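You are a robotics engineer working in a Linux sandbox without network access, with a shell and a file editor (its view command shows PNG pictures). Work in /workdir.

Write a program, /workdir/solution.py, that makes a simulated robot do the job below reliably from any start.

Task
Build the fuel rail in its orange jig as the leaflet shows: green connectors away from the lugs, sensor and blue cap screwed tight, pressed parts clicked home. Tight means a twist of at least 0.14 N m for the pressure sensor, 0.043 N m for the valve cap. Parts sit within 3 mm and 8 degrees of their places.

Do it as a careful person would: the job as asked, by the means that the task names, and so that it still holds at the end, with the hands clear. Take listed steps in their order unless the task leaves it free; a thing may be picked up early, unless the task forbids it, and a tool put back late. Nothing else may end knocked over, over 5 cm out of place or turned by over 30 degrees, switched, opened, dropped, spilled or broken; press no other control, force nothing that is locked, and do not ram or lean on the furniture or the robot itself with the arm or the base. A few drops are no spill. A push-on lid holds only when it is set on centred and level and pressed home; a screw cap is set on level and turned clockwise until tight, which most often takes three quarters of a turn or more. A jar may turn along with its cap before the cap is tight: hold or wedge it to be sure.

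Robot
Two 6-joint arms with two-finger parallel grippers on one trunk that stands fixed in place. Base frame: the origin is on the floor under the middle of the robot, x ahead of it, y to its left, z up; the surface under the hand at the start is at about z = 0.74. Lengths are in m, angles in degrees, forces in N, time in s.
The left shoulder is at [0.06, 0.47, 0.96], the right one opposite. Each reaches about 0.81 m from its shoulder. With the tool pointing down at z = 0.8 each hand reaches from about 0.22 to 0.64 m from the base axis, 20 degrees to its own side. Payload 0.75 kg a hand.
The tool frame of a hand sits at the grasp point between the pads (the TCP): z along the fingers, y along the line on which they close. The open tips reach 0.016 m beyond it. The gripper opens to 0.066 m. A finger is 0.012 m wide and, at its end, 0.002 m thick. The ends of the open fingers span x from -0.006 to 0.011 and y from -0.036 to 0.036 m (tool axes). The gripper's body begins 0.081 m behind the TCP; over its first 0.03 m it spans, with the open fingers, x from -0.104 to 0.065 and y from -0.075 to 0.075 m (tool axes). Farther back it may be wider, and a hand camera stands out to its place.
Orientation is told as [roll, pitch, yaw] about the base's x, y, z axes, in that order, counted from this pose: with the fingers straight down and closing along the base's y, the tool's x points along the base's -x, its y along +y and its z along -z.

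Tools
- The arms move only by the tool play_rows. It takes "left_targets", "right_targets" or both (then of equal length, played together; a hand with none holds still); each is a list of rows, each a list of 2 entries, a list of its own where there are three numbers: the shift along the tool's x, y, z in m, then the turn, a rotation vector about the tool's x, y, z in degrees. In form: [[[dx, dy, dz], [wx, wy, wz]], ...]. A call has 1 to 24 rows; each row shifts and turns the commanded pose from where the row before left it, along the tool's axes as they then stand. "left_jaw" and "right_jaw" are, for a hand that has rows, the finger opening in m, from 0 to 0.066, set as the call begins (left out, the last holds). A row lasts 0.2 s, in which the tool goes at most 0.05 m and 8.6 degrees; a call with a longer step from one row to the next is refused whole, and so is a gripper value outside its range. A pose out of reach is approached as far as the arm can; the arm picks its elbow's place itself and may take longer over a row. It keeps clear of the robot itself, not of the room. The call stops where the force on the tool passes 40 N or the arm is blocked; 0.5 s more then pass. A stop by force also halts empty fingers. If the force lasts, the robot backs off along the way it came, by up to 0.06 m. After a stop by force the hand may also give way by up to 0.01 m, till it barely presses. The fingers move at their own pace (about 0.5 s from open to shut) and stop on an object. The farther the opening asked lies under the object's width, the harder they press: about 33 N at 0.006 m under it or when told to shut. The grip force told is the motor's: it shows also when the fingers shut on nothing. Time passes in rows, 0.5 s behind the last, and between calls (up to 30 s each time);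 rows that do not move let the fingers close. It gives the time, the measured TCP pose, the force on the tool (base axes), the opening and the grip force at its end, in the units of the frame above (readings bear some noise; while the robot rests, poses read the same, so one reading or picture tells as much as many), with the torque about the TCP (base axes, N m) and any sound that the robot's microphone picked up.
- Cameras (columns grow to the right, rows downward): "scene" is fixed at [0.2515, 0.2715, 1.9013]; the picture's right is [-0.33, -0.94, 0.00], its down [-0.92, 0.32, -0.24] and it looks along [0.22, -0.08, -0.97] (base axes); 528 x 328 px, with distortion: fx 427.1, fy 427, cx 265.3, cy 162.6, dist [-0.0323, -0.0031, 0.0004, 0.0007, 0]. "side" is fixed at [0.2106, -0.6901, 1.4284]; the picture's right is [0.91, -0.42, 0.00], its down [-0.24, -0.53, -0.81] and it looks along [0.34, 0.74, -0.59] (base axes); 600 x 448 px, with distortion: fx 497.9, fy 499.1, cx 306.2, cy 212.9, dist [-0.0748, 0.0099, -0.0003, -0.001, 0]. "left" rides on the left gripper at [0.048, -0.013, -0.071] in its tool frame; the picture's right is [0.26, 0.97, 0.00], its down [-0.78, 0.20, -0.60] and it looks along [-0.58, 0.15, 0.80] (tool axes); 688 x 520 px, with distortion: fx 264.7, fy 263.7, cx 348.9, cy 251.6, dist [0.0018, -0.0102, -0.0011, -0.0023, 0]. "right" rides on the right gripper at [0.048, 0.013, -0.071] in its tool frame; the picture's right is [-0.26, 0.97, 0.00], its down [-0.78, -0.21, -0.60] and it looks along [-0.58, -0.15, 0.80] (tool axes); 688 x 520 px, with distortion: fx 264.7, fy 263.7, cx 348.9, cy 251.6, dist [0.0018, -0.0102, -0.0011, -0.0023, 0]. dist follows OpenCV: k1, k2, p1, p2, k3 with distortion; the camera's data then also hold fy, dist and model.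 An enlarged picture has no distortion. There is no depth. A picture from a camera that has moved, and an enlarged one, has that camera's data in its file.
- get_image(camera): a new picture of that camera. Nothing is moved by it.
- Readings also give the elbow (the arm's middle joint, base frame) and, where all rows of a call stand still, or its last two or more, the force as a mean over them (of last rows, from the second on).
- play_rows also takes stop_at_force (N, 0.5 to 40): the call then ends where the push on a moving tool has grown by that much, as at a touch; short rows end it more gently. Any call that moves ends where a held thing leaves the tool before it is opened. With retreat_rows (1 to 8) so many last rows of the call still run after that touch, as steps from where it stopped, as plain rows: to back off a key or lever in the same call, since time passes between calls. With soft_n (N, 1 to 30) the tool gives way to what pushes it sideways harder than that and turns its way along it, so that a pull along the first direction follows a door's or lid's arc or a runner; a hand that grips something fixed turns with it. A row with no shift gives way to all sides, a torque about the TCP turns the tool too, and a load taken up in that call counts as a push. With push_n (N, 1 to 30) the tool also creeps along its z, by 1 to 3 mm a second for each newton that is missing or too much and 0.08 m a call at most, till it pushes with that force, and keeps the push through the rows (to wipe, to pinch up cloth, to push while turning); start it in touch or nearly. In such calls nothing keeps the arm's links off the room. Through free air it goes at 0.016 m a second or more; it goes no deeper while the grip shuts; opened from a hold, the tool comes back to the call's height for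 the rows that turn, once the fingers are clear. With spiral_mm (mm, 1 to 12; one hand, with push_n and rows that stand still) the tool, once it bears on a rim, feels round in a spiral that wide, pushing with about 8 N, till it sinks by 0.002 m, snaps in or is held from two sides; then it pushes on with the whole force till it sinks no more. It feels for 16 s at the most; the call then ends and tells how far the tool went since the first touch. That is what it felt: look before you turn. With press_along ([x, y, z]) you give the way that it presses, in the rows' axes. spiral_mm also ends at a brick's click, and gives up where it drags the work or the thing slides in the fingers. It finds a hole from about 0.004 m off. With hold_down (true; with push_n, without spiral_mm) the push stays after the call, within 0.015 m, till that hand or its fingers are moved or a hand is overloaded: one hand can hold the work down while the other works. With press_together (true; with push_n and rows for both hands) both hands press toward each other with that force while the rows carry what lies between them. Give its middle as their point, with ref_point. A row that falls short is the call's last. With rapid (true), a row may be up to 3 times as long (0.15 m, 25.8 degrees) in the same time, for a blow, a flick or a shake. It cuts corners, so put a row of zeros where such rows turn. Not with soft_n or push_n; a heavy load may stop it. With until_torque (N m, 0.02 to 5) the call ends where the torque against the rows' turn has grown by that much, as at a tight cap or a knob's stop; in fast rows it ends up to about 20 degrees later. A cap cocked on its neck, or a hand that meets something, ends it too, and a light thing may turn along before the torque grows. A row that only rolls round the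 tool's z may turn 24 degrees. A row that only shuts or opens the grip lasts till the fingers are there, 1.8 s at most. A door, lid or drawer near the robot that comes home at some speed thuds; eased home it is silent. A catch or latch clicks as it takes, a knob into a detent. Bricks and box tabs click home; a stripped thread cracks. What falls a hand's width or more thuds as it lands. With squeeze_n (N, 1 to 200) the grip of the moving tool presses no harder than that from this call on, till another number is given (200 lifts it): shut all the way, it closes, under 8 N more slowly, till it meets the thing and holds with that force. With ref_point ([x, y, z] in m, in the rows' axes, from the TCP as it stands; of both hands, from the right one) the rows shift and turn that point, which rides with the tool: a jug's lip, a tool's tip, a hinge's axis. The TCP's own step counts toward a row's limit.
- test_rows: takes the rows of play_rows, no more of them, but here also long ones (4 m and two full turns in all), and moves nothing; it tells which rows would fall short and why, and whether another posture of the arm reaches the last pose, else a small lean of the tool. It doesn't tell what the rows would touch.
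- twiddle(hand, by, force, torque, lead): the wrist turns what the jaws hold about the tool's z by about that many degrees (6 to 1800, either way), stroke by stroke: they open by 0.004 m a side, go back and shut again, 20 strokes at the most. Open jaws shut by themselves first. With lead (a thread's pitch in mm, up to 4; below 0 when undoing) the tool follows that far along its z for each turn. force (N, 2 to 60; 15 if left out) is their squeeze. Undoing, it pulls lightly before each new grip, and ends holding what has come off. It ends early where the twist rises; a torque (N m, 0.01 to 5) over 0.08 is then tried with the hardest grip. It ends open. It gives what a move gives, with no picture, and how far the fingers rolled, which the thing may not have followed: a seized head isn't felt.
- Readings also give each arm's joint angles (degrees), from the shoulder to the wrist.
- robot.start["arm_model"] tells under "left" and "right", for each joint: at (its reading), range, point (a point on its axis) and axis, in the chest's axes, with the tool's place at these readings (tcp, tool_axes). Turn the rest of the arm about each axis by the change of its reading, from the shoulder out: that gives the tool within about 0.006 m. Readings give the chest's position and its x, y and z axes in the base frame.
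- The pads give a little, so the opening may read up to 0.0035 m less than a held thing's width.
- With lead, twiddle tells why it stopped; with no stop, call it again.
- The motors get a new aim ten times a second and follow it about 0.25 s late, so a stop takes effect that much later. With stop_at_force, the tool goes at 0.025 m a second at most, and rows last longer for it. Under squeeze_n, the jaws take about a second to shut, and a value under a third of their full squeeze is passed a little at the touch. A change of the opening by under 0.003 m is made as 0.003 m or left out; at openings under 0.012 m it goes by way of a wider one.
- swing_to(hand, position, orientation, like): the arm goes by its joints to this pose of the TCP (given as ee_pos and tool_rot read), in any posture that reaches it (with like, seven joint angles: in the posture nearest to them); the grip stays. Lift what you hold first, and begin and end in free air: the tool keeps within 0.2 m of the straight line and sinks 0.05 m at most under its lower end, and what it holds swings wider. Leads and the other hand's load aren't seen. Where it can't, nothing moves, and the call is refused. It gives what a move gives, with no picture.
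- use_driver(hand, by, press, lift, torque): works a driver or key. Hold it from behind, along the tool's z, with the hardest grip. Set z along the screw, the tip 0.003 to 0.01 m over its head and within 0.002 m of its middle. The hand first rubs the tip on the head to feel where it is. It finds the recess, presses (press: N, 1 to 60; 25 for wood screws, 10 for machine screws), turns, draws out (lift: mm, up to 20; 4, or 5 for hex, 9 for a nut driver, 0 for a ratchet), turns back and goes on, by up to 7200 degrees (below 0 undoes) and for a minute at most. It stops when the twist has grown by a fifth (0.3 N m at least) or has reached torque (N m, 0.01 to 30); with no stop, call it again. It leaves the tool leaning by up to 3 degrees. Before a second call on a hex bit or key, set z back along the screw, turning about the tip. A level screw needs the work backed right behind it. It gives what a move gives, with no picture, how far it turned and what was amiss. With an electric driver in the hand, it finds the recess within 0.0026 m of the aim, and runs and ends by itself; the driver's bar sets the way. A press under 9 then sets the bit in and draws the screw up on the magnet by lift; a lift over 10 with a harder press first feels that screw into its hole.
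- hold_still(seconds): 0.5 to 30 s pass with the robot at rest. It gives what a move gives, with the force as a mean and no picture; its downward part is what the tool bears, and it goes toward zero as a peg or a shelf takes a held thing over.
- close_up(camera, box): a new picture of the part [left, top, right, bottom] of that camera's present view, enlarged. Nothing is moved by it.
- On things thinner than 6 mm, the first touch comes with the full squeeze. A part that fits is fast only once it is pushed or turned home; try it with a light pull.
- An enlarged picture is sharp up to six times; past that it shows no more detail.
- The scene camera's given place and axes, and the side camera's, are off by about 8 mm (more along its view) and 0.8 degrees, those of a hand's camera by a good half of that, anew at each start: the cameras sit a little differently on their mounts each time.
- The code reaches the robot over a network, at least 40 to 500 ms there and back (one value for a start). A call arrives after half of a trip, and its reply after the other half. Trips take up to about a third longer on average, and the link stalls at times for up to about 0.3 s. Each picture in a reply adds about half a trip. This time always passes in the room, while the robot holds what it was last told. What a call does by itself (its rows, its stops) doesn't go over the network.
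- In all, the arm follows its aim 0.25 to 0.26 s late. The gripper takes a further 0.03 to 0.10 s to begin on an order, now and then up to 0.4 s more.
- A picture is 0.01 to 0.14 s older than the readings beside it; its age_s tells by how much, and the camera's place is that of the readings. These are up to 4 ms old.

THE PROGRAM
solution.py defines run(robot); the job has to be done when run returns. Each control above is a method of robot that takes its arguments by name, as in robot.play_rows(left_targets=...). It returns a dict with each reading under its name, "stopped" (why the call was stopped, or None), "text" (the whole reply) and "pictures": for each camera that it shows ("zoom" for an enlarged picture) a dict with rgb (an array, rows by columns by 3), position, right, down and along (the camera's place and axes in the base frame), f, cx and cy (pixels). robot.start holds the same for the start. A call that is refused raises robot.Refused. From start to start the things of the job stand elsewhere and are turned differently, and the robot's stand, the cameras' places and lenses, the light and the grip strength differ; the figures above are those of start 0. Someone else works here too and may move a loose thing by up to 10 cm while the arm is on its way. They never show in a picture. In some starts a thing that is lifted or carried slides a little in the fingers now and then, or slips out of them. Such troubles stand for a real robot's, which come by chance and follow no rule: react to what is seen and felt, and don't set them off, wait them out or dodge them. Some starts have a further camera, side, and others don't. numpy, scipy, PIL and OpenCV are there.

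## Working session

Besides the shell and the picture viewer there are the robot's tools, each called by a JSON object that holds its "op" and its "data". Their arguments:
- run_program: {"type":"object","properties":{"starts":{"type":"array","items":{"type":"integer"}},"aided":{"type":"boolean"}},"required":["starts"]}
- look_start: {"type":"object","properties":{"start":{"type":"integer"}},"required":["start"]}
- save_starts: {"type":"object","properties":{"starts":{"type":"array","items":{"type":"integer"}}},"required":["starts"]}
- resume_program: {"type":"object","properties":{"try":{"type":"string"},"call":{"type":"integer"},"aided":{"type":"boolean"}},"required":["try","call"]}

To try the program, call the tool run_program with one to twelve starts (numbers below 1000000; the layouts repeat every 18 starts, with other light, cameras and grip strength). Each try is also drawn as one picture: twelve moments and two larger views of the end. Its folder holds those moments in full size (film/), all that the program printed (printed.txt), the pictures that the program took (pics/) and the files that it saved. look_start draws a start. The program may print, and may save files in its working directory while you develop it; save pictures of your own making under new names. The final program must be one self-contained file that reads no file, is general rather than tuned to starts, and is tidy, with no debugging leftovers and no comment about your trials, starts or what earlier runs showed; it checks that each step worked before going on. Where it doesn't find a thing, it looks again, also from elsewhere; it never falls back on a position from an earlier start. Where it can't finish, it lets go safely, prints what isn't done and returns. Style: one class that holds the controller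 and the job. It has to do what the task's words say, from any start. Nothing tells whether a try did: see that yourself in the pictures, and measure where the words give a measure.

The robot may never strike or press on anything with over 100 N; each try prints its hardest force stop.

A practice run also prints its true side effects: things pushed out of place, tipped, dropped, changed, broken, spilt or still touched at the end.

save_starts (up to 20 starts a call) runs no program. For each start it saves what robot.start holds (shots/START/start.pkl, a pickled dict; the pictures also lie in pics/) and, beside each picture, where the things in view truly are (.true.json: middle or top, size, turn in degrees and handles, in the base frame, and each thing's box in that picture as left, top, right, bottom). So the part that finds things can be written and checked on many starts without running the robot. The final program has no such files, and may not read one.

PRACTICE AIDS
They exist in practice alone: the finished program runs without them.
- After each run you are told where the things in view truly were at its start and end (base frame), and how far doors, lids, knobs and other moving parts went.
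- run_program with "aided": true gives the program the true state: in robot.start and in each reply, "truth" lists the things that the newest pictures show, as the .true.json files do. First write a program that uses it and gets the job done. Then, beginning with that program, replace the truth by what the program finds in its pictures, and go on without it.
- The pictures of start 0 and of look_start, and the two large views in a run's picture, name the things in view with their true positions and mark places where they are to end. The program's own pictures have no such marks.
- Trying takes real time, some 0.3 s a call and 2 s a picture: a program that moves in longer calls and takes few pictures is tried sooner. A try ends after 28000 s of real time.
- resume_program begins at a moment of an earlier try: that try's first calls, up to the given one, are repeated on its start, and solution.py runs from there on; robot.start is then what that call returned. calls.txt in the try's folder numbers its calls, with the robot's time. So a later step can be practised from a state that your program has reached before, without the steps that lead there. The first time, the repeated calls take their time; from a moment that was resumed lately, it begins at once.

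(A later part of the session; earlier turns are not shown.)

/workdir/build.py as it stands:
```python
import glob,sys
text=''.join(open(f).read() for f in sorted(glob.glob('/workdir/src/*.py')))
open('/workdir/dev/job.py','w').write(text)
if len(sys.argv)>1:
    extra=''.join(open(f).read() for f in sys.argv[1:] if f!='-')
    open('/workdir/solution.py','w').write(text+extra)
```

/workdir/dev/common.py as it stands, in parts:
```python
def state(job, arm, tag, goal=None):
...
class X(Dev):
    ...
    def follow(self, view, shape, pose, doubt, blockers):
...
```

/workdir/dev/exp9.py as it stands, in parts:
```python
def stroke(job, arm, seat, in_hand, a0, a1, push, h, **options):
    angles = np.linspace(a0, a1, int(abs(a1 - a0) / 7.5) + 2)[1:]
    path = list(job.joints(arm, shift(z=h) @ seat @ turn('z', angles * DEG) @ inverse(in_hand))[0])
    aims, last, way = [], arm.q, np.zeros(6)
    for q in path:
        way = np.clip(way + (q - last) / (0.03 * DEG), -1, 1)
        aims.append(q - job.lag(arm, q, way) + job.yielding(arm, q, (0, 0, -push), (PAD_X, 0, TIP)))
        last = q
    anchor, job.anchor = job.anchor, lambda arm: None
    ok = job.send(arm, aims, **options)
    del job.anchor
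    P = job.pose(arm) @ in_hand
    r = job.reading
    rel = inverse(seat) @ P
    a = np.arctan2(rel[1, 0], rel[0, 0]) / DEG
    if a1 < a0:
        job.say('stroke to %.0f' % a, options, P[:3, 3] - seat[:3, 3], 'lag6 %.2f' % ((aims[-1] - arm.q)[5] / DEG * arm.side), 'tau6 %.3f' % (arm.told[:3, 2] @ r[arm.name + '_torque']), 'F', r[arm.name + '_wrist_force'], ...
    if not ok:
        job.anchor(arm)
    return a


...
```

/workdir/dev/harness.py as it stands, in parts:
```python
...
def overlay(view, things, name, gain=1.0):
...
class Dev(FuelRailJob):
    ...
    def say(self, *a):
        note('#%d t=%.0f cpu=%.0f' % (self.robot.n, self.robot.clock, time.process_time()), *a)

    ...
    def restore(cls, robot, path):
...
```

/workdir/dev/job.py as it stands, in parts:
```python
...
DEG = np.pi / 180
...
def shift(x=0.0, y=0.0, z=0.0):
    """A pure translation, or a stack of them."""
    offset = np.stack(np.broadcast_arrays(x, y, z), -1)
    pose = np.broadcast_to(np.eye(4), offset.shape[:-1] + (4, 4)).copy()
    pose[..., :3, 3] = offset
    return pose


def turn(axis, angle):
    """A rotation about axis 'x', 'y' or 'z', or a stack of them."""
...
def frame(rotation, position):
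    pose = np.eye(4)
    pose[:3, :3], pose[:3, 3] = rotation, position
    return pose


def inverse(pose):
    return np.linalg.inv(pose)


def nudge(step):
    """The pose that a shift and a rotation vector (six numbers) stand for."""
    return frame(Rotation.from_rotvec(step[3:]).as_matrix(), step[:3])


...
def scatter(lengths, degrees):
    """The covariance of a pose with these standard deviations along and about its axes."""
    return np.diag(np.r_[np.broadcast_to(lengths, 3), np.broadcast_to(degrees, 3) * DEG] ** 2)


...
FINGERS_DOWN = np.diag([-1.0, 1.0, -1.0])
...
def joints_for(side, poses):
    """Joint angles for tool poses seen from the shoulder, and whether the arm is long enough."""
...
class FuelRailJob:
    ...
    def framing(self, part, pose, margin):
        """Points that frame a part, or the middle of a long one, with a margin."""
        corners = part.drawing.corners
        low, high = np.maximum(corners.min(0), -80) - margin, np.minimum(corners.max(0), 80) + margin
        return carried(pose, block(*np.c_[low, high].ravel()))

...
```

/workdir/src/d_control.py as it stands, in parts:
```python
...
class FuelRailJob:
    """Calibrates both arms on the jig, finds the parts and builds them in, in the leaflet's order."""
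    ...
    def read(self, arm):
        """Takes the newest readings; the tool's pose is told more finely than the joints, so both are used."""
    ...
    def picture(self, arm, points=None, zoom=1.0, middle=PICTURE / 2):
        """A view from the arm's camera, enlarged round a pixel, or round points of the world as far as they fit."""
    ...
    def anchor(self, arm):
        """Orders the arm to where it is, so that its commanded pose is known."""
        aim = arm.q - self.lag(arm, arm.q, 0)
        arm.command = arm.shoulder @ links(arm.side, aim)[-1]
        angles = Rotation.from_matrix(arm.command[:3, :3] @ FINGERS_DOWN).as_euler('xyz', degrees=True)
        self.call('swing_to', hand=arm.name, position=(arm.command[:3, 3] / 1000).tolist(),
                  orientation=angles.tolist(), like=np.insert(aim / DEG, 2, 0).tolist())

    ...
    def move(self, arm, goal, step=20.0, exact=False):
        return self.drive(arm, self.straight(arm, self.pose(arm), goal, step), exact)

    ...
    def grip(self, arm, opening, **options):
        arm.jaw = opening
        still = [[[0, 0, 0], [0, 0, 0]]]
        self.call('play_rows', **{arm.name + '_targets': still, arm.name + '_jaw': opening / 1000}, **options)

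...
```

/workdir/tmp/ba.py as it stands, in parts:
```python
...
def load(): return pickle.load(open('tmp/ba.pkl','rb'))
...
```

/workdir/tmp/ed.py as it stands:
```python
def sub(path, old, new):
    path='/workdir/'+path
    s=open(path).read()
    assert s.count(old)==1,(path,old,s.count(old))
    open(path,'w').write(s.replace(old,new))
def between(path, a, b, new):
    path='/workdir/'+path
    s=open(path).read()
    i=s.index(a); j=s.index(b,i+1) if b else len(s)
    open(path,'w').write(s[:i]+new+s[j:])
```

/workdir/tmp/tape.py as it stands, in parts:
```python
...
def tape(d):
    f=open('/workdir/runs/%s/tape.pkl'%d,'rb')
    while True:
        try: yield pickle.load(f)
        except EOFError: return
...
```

```bash
cd /workdir; cat runs/025_start0/log.txt | cut -c1-200 | sed "s/{'until_torque': 5}//"
```

```text
#349 t=736 cpu=1 stroke to -45  [-2.38 -0.85  5.29] lag6 0.39 tau6 -0.013 F [-16.3, 13.4, -0.4] T [-0.06, -0.39, 0.07] open 15.7 32.8
#353 t=742 cpu=2 follow f0353_42.png merit 0.75 moved [-0.29 -0.35  0.36] [0.05 0.03 0.01]
#353 t=742 cpu=2 HEIGHT sq 200 [-0.09 -0.18  4.68] yaw 18
#355 t=748 cpu=2 stroke to -45  [-2.8  -1.23  4.66] lag6 0.42 tau6 -0.002 F [-17.4, 13.4, 0.4] T [-0.14, -0.41, 0.06] open 15.7 32.7
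#360 t=758 cpu=2 stroke to -45  [-3.17 -0.7   4.71] lag6 0.41 tau6 0.001 F [-18.3, 14.2, 0.3] T [-0.03, -0.42, 0.06] open 15.7 32.9
#364 t=764 cpu=2 follow f0364_43.png merit 0.77 moved [-0.24 -0.47  0.35] [0.05 0.03 0.02]
#364 t=764 cpu=3 HEIGHT sq 200 [-0.17 -0.12  3.79] yaw 18
#366 t=770 cpu=3 stroke to -45  [-3.43 -1.1   5.02] lag6 0.05 tau6 -0.005 F [-16.3, 13.6, -0.1] T [-0.12, -0.45, 0.07] open 15.7 32.9
#371 t=781 cpu=3 stroke to -45  [-3.2  -1.35  4.19] lag6 0.55 tau6 0.045 F [-16.7, 13.3, 0.8] T [-0.05, -0.38, 0.01] open 15.7 33.5
#375 t=786 cpu=3 follow f0375_44.png merit 0.76 moved [-0.48 -0.2   0.38] [0.04 0.02 0.01]
#375 t=786 cpu=4 HEIGHT sq 200 [-0.2  -0.13  3.06] yaw 19
#377 t=792 cpu=4 stroke to -45  [-4.37 -1.25  3.58] lag6 0.46 tau6 0.023 F [-17.2, 14.1, -0.1] T [-0.12, -0.38, 0.03] open 15.7 33.0
#382 t=803 cpu=4 stroke to -45  [-3.44 -1.64  2.93] lag6 0.36 tau6 0.014 F [-16.6, 12.8, 0.4] T [-0.03, -0.5, 0.06] open 15.7 33.5
#386 t=809 cpu=4 follow f0386_45.png merit 0.78 moved [-0.54 -0.15  0.21] [0.04 0.   0.04]
#386 t=809 cpu=4 HEIGHT sq 200 [-0.1  -0.17  2.35] yaw 19
#388 t=815 cpu=4 stroke to -45  [-4.34 -1.29  2.87] lag6 0.34 tau6 -0.006 F [-10.6, 9.8, 1.8] T [0.0, -0.3, 0.05] open 15.4 32.7
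#393 t=826 cpu=4 stroke to -45  [-4.43 -1.53  2.08] lag6 0.39 tau6 -0.036 F [-10.2, 8.0, 0.1] T [0.05, -0.22, 0.07] open 15.4 32.6
#397 t=831 cpu=5 follow f0397_46.png merit 0.77 moved [-0.61 -0.18  0.45] [ 0.04 -0.01  0.05]
#397 t=831 cpu=5 HEIGHT sq 200 [-0.14 -0.14  1.63] yaw 19
#399 t=838 cpu=5 stroke to -45  [-4.98 -1.99  1.96] lag6 0.48 tau6 -0.111 F [-9.8, 8.2, 0.7] T [0.09, -0.24, 0.15] open 15.4 32.7
   #404 play_rows: stopped in row 13 (left hand): the held thing left the tool; the commanded pose is now the measured one
#404 t=849 cpu=5 stroke to -41  [-17.16  -0.92  -0.97] lag6 3.67 tau6 0.035 F [3.2, -1.4, -0.7] T [-0.06, -0.06, -0.03] open 0.0 25.4
#409 t=856 cpu=6 follow f0409_47.png merit 0.76 moved [0.34 0.7  0.35] [0.05 0.02 0.01]
#409 t=856 cpu=6 HEIGHT sq 200 [-0.03 -0.37  1.59] yaw 37
#411 t=862 cpu=6 stroke to -44  [-0.1   0.24  1.53] lag6 0.89 tau6 -0.155 F [-20.4, 16.1, -0.1] T [-0.11, -0.22, 0.19] open 15.7 32.8
#416 t=872 cpu=6 stroke to -44  [ 0.26 -0.42  1.63] lag6 0.90 tau6 -0.170 F [-11.4, 7.4, 2.0] T [0.12, 0.03, 0.17] open 15.7 33.6
#420 t=878 cpu=6 follow f0420_48.png merit 0.78 moved [ 0.14 -0.15  0.29] [ 0.05  0.03 -0.1 ]
#420 t=878 cpu=7 HEIGHT sq 200 [-0.05 -0.24  1.38] yaw 36
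#422 t=884 cpu=7 stroke to -44  [ 0.55 -0.7   0.83] lag6 0.79 tau6 -0.171 F [-17.3, 13.2, 1.4] T [-0.04, -0.17, 0.2] open 15.7 32.9
#427 t=895 cpu=7 stroke to -44  [-1.27 -0.4   0.43] lag6 0.58 tau6 -0.180 F [-20.3, 15.6, -0.5] T [-0.18, -0.26, 0.22] open 15.7 32.9
#431 t=900 cpu=7 follow f0431_49.png merit 0.78 moved [-0.32 -0.08  0.35] [ 0.05  0.04 -0.1 ]
#431 t=900 cpu=8 HEIGHT sq 200 [-0.06 -0.23  1.33] yaw 37
#433 t=906 cpu=8 stroke to -44  [-2.05 -0.74  1.28] lag6 0.99 tau6 -0.158 F [-19.7, 15.1, 0.2] T [-0.08, -0.33, 0.21] open 15.7 32.9
#438 t=917 cpu=8 stroke to -44  [-1.77 -0.56  1.54] lag6 0.89 tau6 -0.143 F [-19.0, 16.1, 0.6] T [-0.12, -0.3, 0.19] open 15.7 32.7
#442 t=923 cpu=8 follow f0442_50.png merit 0.78 moved [-0.21  0.07  0.33] [ 0.05  0.04 -0.07]
#442 t=923 cpu=9 HEIGHT sq 200 [-0.06 -0.27  1.43] yaw 37
#444 t=927 cpu=9 checkpoint sensor
#444 t=927 cpu=9 pick bush [357.37  26.94   9.37] tilt 90
#447 t=937 cpu=9 follow f0447_51.png merit 0.84 moved [-0.36  0.09  0.21] [ 0.4  -0.1   0.54]
#451 t=946 cpu=9 close_on right open 18.9 None q [24. 47. 67. -1. 70. 31.]
#451 t=946 cpu=9 pick bush [357.11  27.02   9.5 ] tilt 90
#453 t=948 cpu=10 follow f0453_52.png merit 0.34 moved [ 9.77 21.11 -0.21] [ -2.79  -5.17 -19.48]
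#453 t=948 cpu=10 pick bush [394.52  95.88   9.29] tilt 90
#455 t=950 cpu=10 follow f0455_53.png merit 0.82 moved [-0.32 -0.08  0.01] [-0.32 -0.05  0.29]
#457 t=956 cpu=10 close_on right open 8.3 [ 1.88  0.   -0.98] q [18. 53. 64. -2. 56. 18.]
#458 t=958 cpu=10 picked right w 9.8 end 1 lean 100 tcp [398.64  99.33  47.36] open 8.6 ff 33.1 F [3.4, 2.4, -2.4] T [-0.07, 0.01, 0.0] 
#458 t=958 cpu=10 meeting cost 3.3 fitting 1.3 [  0.16   0.68  -0.72 418.27  48.65 885.74]
#462 t=969 cpu=11 follow f0462_54.png merit 0.80 moved [-2.52  0.45 -1.1 ] [-2.83 -8.03  1.13]
#464 t=974 cpu=11 close_on left open 16.6 [0.36 0.   0.25] q [28. 42. 84. 70. 72. 64.]
#466 t=979 cpu=11 handed [True, False] [16.6, 18.6]
#469 t=989 cpu=11 follow f0469_55.png merit 0.83 moved [ 0.26  0.4  -0.42] [ 0.03 -0.36  0.05]
#469 t=989 cpu=11 follow f0469_56.png merit 0.72 moved [-0.39 -0.23  0.2 ] [-0.08  0.04 -0.07]
#469 t=989 cpu=11 checkpoint aimed
#470 t=992 cpu=11 h 10.0 [-0.64  1.31 10.59] tilt [ 0.42 -0.1  -0.23] F [11.7, -7.4, -1.1] open 16.6
#471 t=994 cpu=11 F  2 [-0.42 -0.95  9.39] tilt [-0.2 -0.1  0. ] [-16.7, 10.3, 2.8] open 16.6
#472 t=995 cpu=11 F  3 [-0.09  0.66  7.48] tilt [ 0.2 -0.2 -0. ] [-3.2, 1.8, 4.9] open 16.6
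#473 t=996 cpu=11 F  4 [-0.42  0.29  5.05] tilt [ 0.1 -0.2 -0. ] [-17.0, 9.9, 3.2] open 16.6
#474 t=998 cpu=11 F  6 [-0.27  0.2   3.35] tilt [ 0.1 -0.1 -0.1] [-7.2, 4.6, 6.2] open 16.6
#475 t=1000 cpu=11 F  8 [-0.18  0.3   2.96] tilt [ 0.1 -0.2 -0.1] [-1.0, 0.3, 11.2] open 16.6
#476 t=1001 cpu=11 F 10 [-0.11  0.39  2.85] tilt [ 0.3  0.1 -0.1] [-12.3, 6.4, 13.3] open 16.6
#477 t=1002 cpu=11 F 12 [-0.14  0.29  2.82] tilt [-0.  -0.4 -0.1] [-5.3, 2.2, 16.0] open 16.6
#478 t=1004 cpu=11 F 15 [-0.03  0.44  2.52] tilt [ 0.1 -0.2 -0.1] [-0.8, 1.4, 18.5] open 16.6
#479 t=1006 cpu=11 F 18 [-0.05  0.31  2.47] tilt [ 0.1 -0.2 -0.1] [-10.3, 5.9, 19.4] open 16.6
   #480 play_rows: heard: snap
#480 t=1007 cpu=11 F 21 [-0.16 -0.05  1.4 ] tilt [ 0.1 -0.1 -0.1] [2.0, -1.7, 22.3] open 16.6
#481 t=1008 cpu=11 F 24 [-0.2  -0.24  1.06] tilt [ 0.  -0.1 -0.1] [-9.5, 6.1, 24.9] open 16.6
#482 t=1010 cpu=11 relaxed [-0.17 -0.38  1.27] [1.3, -0.8, -2.1]
#486 t=1014 cpu=12 follow f0486_57.png merit 0.53 moved [-0.72 -0.21  0.36] [-0.01  0.03 -0.01]
#486 t=1014 cpu=12 follow f0486_58.png merit 0.82 moved [-0.24  0.59  1.23] [ 0.08 -0.06  0.01]
#486 t=1014 cpu=12 checkpoint bush
```

```bash
cd /workdir; cat tmp/tape.py; cat > tmp/t7.py <<'EOF'
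import sys,pickle
sys.path.insert(0,'/workdir/dev')
from job import *
np.set_printoptions(precision=2, suppress=True, linewidth=200)
st=pickle.load(open('/workdir/runs/024_start0/state0347.pkl','rb'))
arm=st['arms'][0]
cmd=arm.command
f=open('/workdir/runs/025_start0/tape.pkl','rb')
n=346
while True:
    try: name,k,r=pickle.load(f)
    except EOFError: break
    n+=1
    if n>445: break
    if name=='swing_to':
        cmd=frame(Rotation.from_euler('xyz',k['orientation'],degrees=True).as_matrix()@FINGERS_DOWN,np.array(k['position'])*1000)
    if name=='play_rows':
        for a,b in k['left_targets']:
            cmd=cmd@nudge(np.r_[np.array(a)*1000,np.array(b)*DEG])
    if name in('play_rows','swing_to'):
        q=np.delete(r['left_joint angles'],2)
        qc=joints_for(-1,inverse(arm.shoulder)@cmd)[0]/DEG
        rows=len(k.get('left_targets',[]))
        if rows>5 or name=='swing_to': print(n,name,rows,'jaw %.0f'%(k.get('left_jaw',0)*1000),q,q-qc,np.array(r['left_ee_pos'])*1000-cmd[:3,3], r['left_joint angles'][2])
EOF
python3 tmp/t7.py
```

```text
import pickle,sys,numpy as np
np.set_printoptions(precision=2, suppress=True, linewidth=200)
def tape(d):
    f=open('/workdir/runs/%s/tape.pkl'%d,'rb')
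    while True:
        try: yield pickle.load(f)
        except EOFError: return
if __name__=='__main__':
    arm=sys.argv[2]
    for i,(n,k,r) in enumerate(tape(sys.argv[1])):
        if n=='close_up': continue
        print(i,n,len(k.get(arm+'_targets',[])),'q',np.delete(r[arm+'_joint angles'],2),'F',r[arm+'_wrist_force'],r.get('stopped') and 'STOP')
349 play_rows 13 jaw 0 [ 37.9  49.   56.    6.2  68.7 -58.8] [ 0.1   0.04  1.25 -0.71 -0.1   0.39] [-3.8   4.91 -7.66] 0.0
352 play_rows 12 jaw 26 [43.  48.4 57.2 -9.8 67.9 40.8] [ 0.05  0.04  1.34 -0.06  0.29 -0.4 ] [-5.79  5.37 -7.92] 0.0
355 play_rows 13 jaw 0 [ 37.9  48.8  56.6   6.2  68.2 -58.8] [ 0.1  -0.18  1.83 -0.71 -0.56  0.39] [-4.31  5.42 -7.94] 0.0
358 play_rows 12 jaw 26 [42.9 48.3 57.5 -9.7 67.7 40.8] [-0.05 -0.08  1.62  0.04  0.13 -0.41] [-5.8   5.58 -7.69] 0.0
360 play_rows 13 jaw 0 [ 37.9  48.9  56.4   6.   68.3 -58.8] [ 0.1  -0.08  1.63 -0.91 -0.46  0.39] [-3.81  5.62 -7.84] 0.0
363 play_rows 12 jaw 26 [43.  48.  58.1 -9.9 67.2 40.7] [ 0.05 -0.38  2.22 -0.16 -0.37 -0.51] [-6.    6.08 -7.49] 0.0
366 play_rows 13 jaw 0 [ 37.8  48.5  57.2   6.2  67.7 -59.2] [-0.   -0.54  2.37 -0.72 -0.94  0.01] [-4.41  6.13 -6.66] 0.0
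369 play_rows 13 jaw 26 [42.9 48.1 58.1 -9.8 67.1 40.7] [-0.05 -0.34  2.16 -0.05 -0.35 -0.53] [-5.8   5.99 -7.31] 0.0
371 play_rows 13 jaw 0 [ 37.9  49.   56.2   6.1  68.6 -58.7] [ 0.1  -0.04  1.37 -0.82 -0.04  0.51] [-4.31  5.73 -7.56] 0.0
374 play_rows 12 jaw 26 [42.9 48.  58.2 -9.6 67.2 40.7] [-0.05 -0.44  2.26  0.15 -0.25 -0.53] [-6.8   6.29 -8.01] 0.0
377 play_rows 13 jaw 0 [ 37.8  48.8  56.7   6.1  68.2 -58.8] [-0.   -0.29  1.82 -0.82 -0.34  0.43] [-4.31  6.94 -7.42] 0.0
380 play_rows 12 jaw 26 [42.9 48.3 57.8 -9.8 67.4 40.7] [-0.05 -0.2   1.82 -0.05  0.05 -0.54] [-6.2   6.31 -7.77] 0.0
382 play_rows 13 jaw 0 [ 37.9  48.6  57.4   6.1  67.5 -58.9] [ 0.1  -0.49  2.52 -0.82 -1.04  0.33] [-4.91  6.04 -8.02] 0.0
385 play_rows 12 jaw 26 [ 43.   48.3  57.9 -10.   67.4  41. ] [ 0.05 -0.2   1.92 -0.25  0.05 -0.24] [-6.5   6.31 -8.17] 0.0
388 play_rows 13 jaw 0 [ 37.8  49.   56.5   6.1  68.4 -58.9] [-0.   -0.14  1.58 -0.83 -0.05  0.34] [-4.22  6.75 -7.41] 0.0
391 play_rows 12 jaw 26 [42.8 48.3 58.1 -9.6 67.3 40.7] [-0.15 -0.25  2.07  0.16  0.04 -0.55] [-6.61  7.02 -8.26] 0.0
393 play_rows 13 jaw 0 [ 37.8  48.8  57.1   6.2  67.9 -58.9] [-0.   -0.34  2.18 -0.73 -0.55  0.34] [-4.52  6.95 -8.21] 0.0
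396 play_rows 12 jaw 26 [42.9 48.3 58.  -9.7 67.4 40.7] [-0.05 -0.25  1.97  0.06  0.14 -0.55] [-7.01  6.82 -8.36] 0.0
399 play_rows 13 jaw 0 [ 37.8  48.7  57.3   6.1  67.8 -58.8] [-0.   -0.49  2.33 -0.83 -0.55  0.46] [-5.02  7.46 -7.59] 0.0
402 play_rows 12 jaw 26 [43.  48.1 58.6 -9.8 66.9 41. ] [ 0.05 -0.5   2.53 -0.04 -0.26 -0.27] [-8.01  6.94 -8.54] 0.0
404 play_rows 13 jaw 0 [ 37.2  48.2  58.6   4.8  67.8 -55.6] [-0.6  -0.99  3.63 -2.13 -0.55  3.66] [ -3.42  18.46 -10.49] 0.0
405 swing_to 0 jaw 0 [ 37.2  48.2  58.5   4.9  67.9 -55.6] [ 0.01  1.67  0.21 -0.12  0.19  0.07] [ -3.87   3.47 -17.88] 0.0
408 play_rows 12 jaw 26 [42.9 49.1 56.6 -9.6 67.2 40.9] [-0.05  0.5   0.53  0.16  0.04 -0.37] [-2.61  2.94 -8.04] 0.0
411 play_rows 13 jaw 0 [ 37.8  49.5  55.9   6.7  68.  -58.4] [-0.    0.31  0.93 -0.23 -0.35  0.86] [-2.72  3.16 -8.06] 0.0
414 play_rows 12 jaw 26 [42.6 49.  56.6 -9.2 67.3 40.4] [-0.35  0.4   0.53  0.56  0.14 -0.87] [-2.31  4.24 -7.7 ] 0.0
416 play_rows 13 jaw 0 [ 37.8  49.4  56.    6.8  67.9 -58.4] [-0.    0.21  1.03 -0.13 -0.45  0.86] [-3.42  2.86 -7.96] 0.0
419 play_rows 12 jaw 26 [42.8 49.  57.  -9.6 67.  40.7] [-0.15  0.4   0.93  0.16 -0.16 -0.57] [-3.11  3.94 -8.8 ] 0.0
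422 play_rows 13 jaw 0 [ 37.8  49.7  55.7   6.9  68.2 -58.5] [-0.    0.49  0.71 -0.03 -0.12  0.76] [-3.52  2.56 -8.54] 0.0
425 play_rows 12 jaw 26 [42.8 49.1 56.8 -9.5 67.2 40.9] [-0.15  0.49  0.71  0.27  0.07 -0.37] [-3.71  3.64 -8.89] 0.0
427 play_rows 13 jaw 0 [ 37.7  49.3  56.5   6.9  67.6 -58.7] [-0.1   0.09  1.51 -0.03 -0.72  0.56] [-3.32  4.46 -8.94] 0.0
430 play_rows 12 jaw 26 [42.7 48.9 57.1 -9.3 67.  40.5] [-0.25  0.29  1.01  0.47 -0.13 -0.77] [-3.11  4.24 -7.99] 0.0
433 play_rows 13 jaw 0 [ 37.7  49.2  56.7   6.7  67.7 -58.3] [-0.1  -0.01  1.71 -0.23 -0.61  0.96] [-3.62  5.06 -8.  ] 0.0
436 play_rows 12 jaw 26 [42.9 48.8 57.3 -9.8 66.7 41.1] [-0.05  0.18  1.21 -0.03 -0.43 -0.17] [-3.81  3.64 -7.74] 0.0
438 play_rows 13 jaw 0 [ 37.7  49.   56.8   6.7  67.5 -58.4] [-0.1  -0.21  1.81 -0.23 -0.81  0.86] [-3.62  4.86 -7.8 ] 0.0
441 play_rows 12 jaw 26 [42.8 48.9 57.1 -9.6 66.9 40.8] [-0.15  0.28  1.01  0.17 -0.23 -0.47] [-3.31  3.94 -8.84] 0.0
445 play_rows 24 jaw 26 [-35.9 -28.4 126.3  -2.1  82.1 -37.3] [-0.17  0.52  0.14  0.03  0.   -0.51] [-0.96  0.14 -2.74] 0.0
```

```bash
cd /workdir; sed -n 403,407p runs/025_start0/calls.txt; cat > tmp/e1.py <<'EOF'
exec(open('/workdir/tmp/ed.py').read())
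sub('src/d_control.py', '''        aims, last, way = [], arm.q, np.zeros(6)
        for q in self.spared''', '''        if exact:
            self.anchor(arm)
        aims, last, way = [], arm.q, np.zeros(6)
        for q in self.spared''')
EOF
python3 tmp/e1.py
cat > dev/exp10.py <<'EOF'


def trial(robot):
    job = X.restore(robot, '/workdir/runs/025_start0/state0444.pkl')
    step, arm = job.steps[4], job.arms[0]
    part = [p for p in job.parts if p.kind == 'sensor'][0]
    pose = step.seat @ shift(-0.4, -0.1, 1.4) @ turn('z', 37 * DEG)
    P = job.pose(arm) @ part.in_hand
    a = np.arctan2(P[1, 0], P[0, 0]) - 20 * DEG
    in_hand = part.in_hand @ shift(z=18)
    lean = inverse(in_hand)[:3, 1]
    job.say('closing axis in part', lean)
    in_hand = in_hand @ turn('z', np.arctan2(lean[1], lean[0]) - np.pi / 2)
    now = job.pose(arm) @ in_hand
    a = np.arctan2(now[1, 0], now[0, 0]) - 20 * DEG
    pose = pose @ turn('z', np.round((a - 37 * DEG) / (60 * DEG)) * 60 * DEG)
    arm.jaw = 35
    job.move(arm, shift(z=30) @ pose @ inverse(in_hand), 10)
    job.move(arm, pose @ inverse(in_hand), 5, True)
    job.say('at hex', (job.pose(arm) @ in_hand)[:3, 3] - pose[:3, 3])
    job.grip(arm, 0.0)
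    state(job, arm, 'gripped')
    for k in range(14):
        stroke(job, arm, pose, in_hand, -6 * k, -6 * k - 6, 0, 0)
    job.anchor(arm)
    job.grip(arm, 35)
    job.move(arm, shift(z=25) @ job.pose(arm), 10)
    v = job.picture(arm, job.framing(part, pose, 14), 3)
    fit = max((FuelRailJob.follow(job, v, part.drawing, pose @ turn('z', a * DEG), scatter((0.5, 0.5, 2), (0.5, 0.5, 8)), []) for a in (0, 15, 30, 45)), key=lambda f: f.merit)
    job.say('yaw', np.arctan2(fit.pose[1, 0], fit.pose[0, 0]) / DEG % 60, fit.pose[:3, 3] - step.seat[:3, 3])
    overlay(v, [(part.drawing, fit.pose)], 'h.png')
EOF
python3 build.py dev/harness.py dev/common.py dev/exp9.py dev/exp10.py
```

```text
403 844.9 s play_rows
404 848.8 s play_rows
405 849.9 s swing_to
406 851.0 s play_rows
407 852.3 s play_rows
```

{"op": "resume_program", "data": {"try": "runs/025_start0", "call": 444}}

```text
start 0: the program ran to its end; ended at 955 s after 22 calls; force stops 0; side effects: none; picture: runs/026_start0/film.png
truly, at the start (base frame, m): fuel rail middle [0.651, 0.078, 0.769], turned -92.0 degrees; cushion ring middle [0.419, 0.633, 0.745], turned -69.0 degrees; nozzle cap middle [0.299, 0.193, 0.749], turned 174.0 degrees; cushion ring middle [0.304, 0.501, 0.745], turned -59.0 degrees; nozzle cap middle [0.716, 0.389, 0.749], turned -104.0 degrees; cushion ring middle [0.407, 0.381, 0.745], turned 162.0 degrees; nozzle cap middle [0.467, 0.475, 0.749], turned -146.0 degrees; cushion ring middle [0.358, 0.268, 0.745], turned 109.0 degrees; nozzle cap middle [0.678, 0.458, 0.749], turned 116.0 degrees; fuel injector middle [0.4, 0.186, 0.748], turned 147.0 degrees; fuel injector middle [0.495, 0.054, 0.756], turned 116.0 degrees; fuel injector middle [0.597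, 0.461, 0.748], turned 35.0 degrees; fuel injector middle [0.419, 0.126, 0.748], turned -84.0 degrees; pressure sensor middle [0.621, -0.342, 0.752], turned -95.0 degrees; pulse damper middle [0.577, 0.14, 0.756], turned -104.0 degrees; mounting bush middle [0.612, -0.294, 0.749], turned -178.0 degrees
truly, at the end (base frame, m): fuel rail middle [0.519, 0.101, 0.795], turned -90.0 degrees; cushion ring middle [0.419, 0.633, 0.745], turned -69.0 degrees; nozzle cap middle [0.299, 0.193, 0.749], turned 174.0 degrees; cushion ring middle [0.304, 0.501, 0.745], turned -59.0 degrees; nozzle cap middle [0.716, 0.389, 0.749], turned -104.0 degrees; cushion ring middle [0.407, 0.381, 0.745], turned 162.0 degrees; nozzle cap middle [0.467, 0.475, 0.749], turned -146.0 degrees; cushion ring middle [0.358, 0.268, 0.745], turned 109.0 degrees; nozzle cap middle [0.678, 0.458, 0.749], turned 116.0 degrees; fuel injector middle [0.4, 0.186, 0.748], turned 147.0 degrees; fuel injector middle [0.495, 0.054, 0.756], turned 116.0 degrees; fuel injector middle [0.597, 0.461, 0.748], turned 35.0 degrees; fuel injector middle [0.419, 0.126, 0.748], turned -84.0 degrees; pressure sensor middle [0.505, 0.101, 0.808], turned 150.0 degrees; pulse damper middle [0.505, 0.008, 0.801], turned -76.0 degrees; mounting bush middle [0.612, -0.294, 0.749], turned -178.0 degrees
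```

```bash
cd /workdir; cat runs/026_start0/log.txt | cut -c1-200 | sed "s/{}//"
```

```text
#444 t=0 cpu=1 closing axis in part [0.97 0.25 0.02]
#447 t=933 cpu=1 at hex [-0.24  0.94 -1.18]
#448 t=934 cpu=1 gripped tcp [-0.49  1.88 73.09] open 26.2 ff 32.9 F [7.8, -8.0, -0.5] T [0.24, 0.1, 0.02] 
#449 t=936 cpu=1 stroke to -5  [ 0.09  0.94 -1.14] lag6 1.36 tau6 -0.249 F [22.4, -20.8, -3.4] T [0.32, 0.1, 0.32] open 26.2 33.1
#450 t=936 cpu=1 stroke to -11  [ 0.02 -0.04 -1.08] lag6 1.39 tau6 -0.153 F [20.6, -20.0, -2.2] T [0.31, 0.17, 0.22] open 26.2 33.0
#451 t=938 cpu=1 stroke to -17  [-0.12 -0.34 -1.04] lag6 0.55 tau6 -0.056 F [20.2, -18.8, -2.7] T [0.29, 0.21, 0.11] open 25.6 32.5
#452 t=939 cpu=1 stroke to -24  [-0.2  -0.4  -1.05] lag6 0.23 tau6 0.059 F [20.6, -18.5, -3.0] T [0.29, 0.2, -0.01] open 25.0 33.4
#453 t=940 cpu=1 stroke to -30  [-0.32 -0.32 -1.08] lag6 -0.13 tau6 0.160 F [20.5, -19.1, -1.6] T [0.23, 0.24, -0.13] open 23.4 32.7
#454 t=941 cpu=1 stroke to -35  [ 0.04 -0.27 -1.11] lag6 1.12 tau6 -0.244 F [20.4, -19.4, -2.8] T [0.42, 0.2, 0.31] open 23.0 33.5
#455 t=942 cpu=1 stroke to -39  [ 0.31 -0.1  -1.07] lag6 3.06 tau6 -0.656 F [20.0, -17.9, -3.5] T [0.27, 0.18, 0.7] open 23.0 33.1
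#456 t=943 cpu=1 stroke to -46  [ 0.85  0.5  -0.97] lag6 2.53 tau6 -0.617 F [20.2, -19.7, -2.7] T [0.28, 0.12, 0.66] open 24.3 33.1
#457 t=944 cpu=1 stroke to -52  [-0.13 -0.6  -1.  ] lag6 2.15 tau6 -0.521 F [15.2, -13.8, -4.5] T [-0.2, -0.36, 0.54] open 25.3 33.4
#458 t=946 cpu=1 stroke to -58  [-0.94 -0.97 -1.11] lag6 1.77 tau6 -0.427 F [-7.9, 5.9, 3.8] T [0.21, 0.25, 0.43] open 25.9 32.8
#459 t=947 cpu=1 stroke to -64  [-0.42 -0.32 -0.94] lag6 1.72 tau6 -0.313 F [-18.6, 15.3, 1.1] T [-0.14, -0.3, 0.34] open 26.2 33.2
#460 t=948 cpu=1 stroke to -71  [-0.35 -0.38 -0.88] lag6 1.28 tau6 -0.260 F [-17.8, 14.3, -0.1] T [-0.25, -0.23, 0.27] open 26.2 33.3
#461 t=949 cpu=1 stroke to -78  [-0.48 -0.37 -0.87] lag6 0.47 tau6 -0.073 F [-17.0, 14.8, 0.7] T [-0.09, -0.3, 0.11] open 25.9 32.9
#462 t=950 cpu=1 stroke to -84  [-0.48 -0.32 -0.84] lag6 0.24 tau6 0.015 F [-18.5, 13.2, 0.1] T [-0.14, -0.29, 0.02] open 25.3 33.1
#466 t=954 cpu=1 yaw 29.65429387207371 [-0.69  0.06  1.9 ]
```

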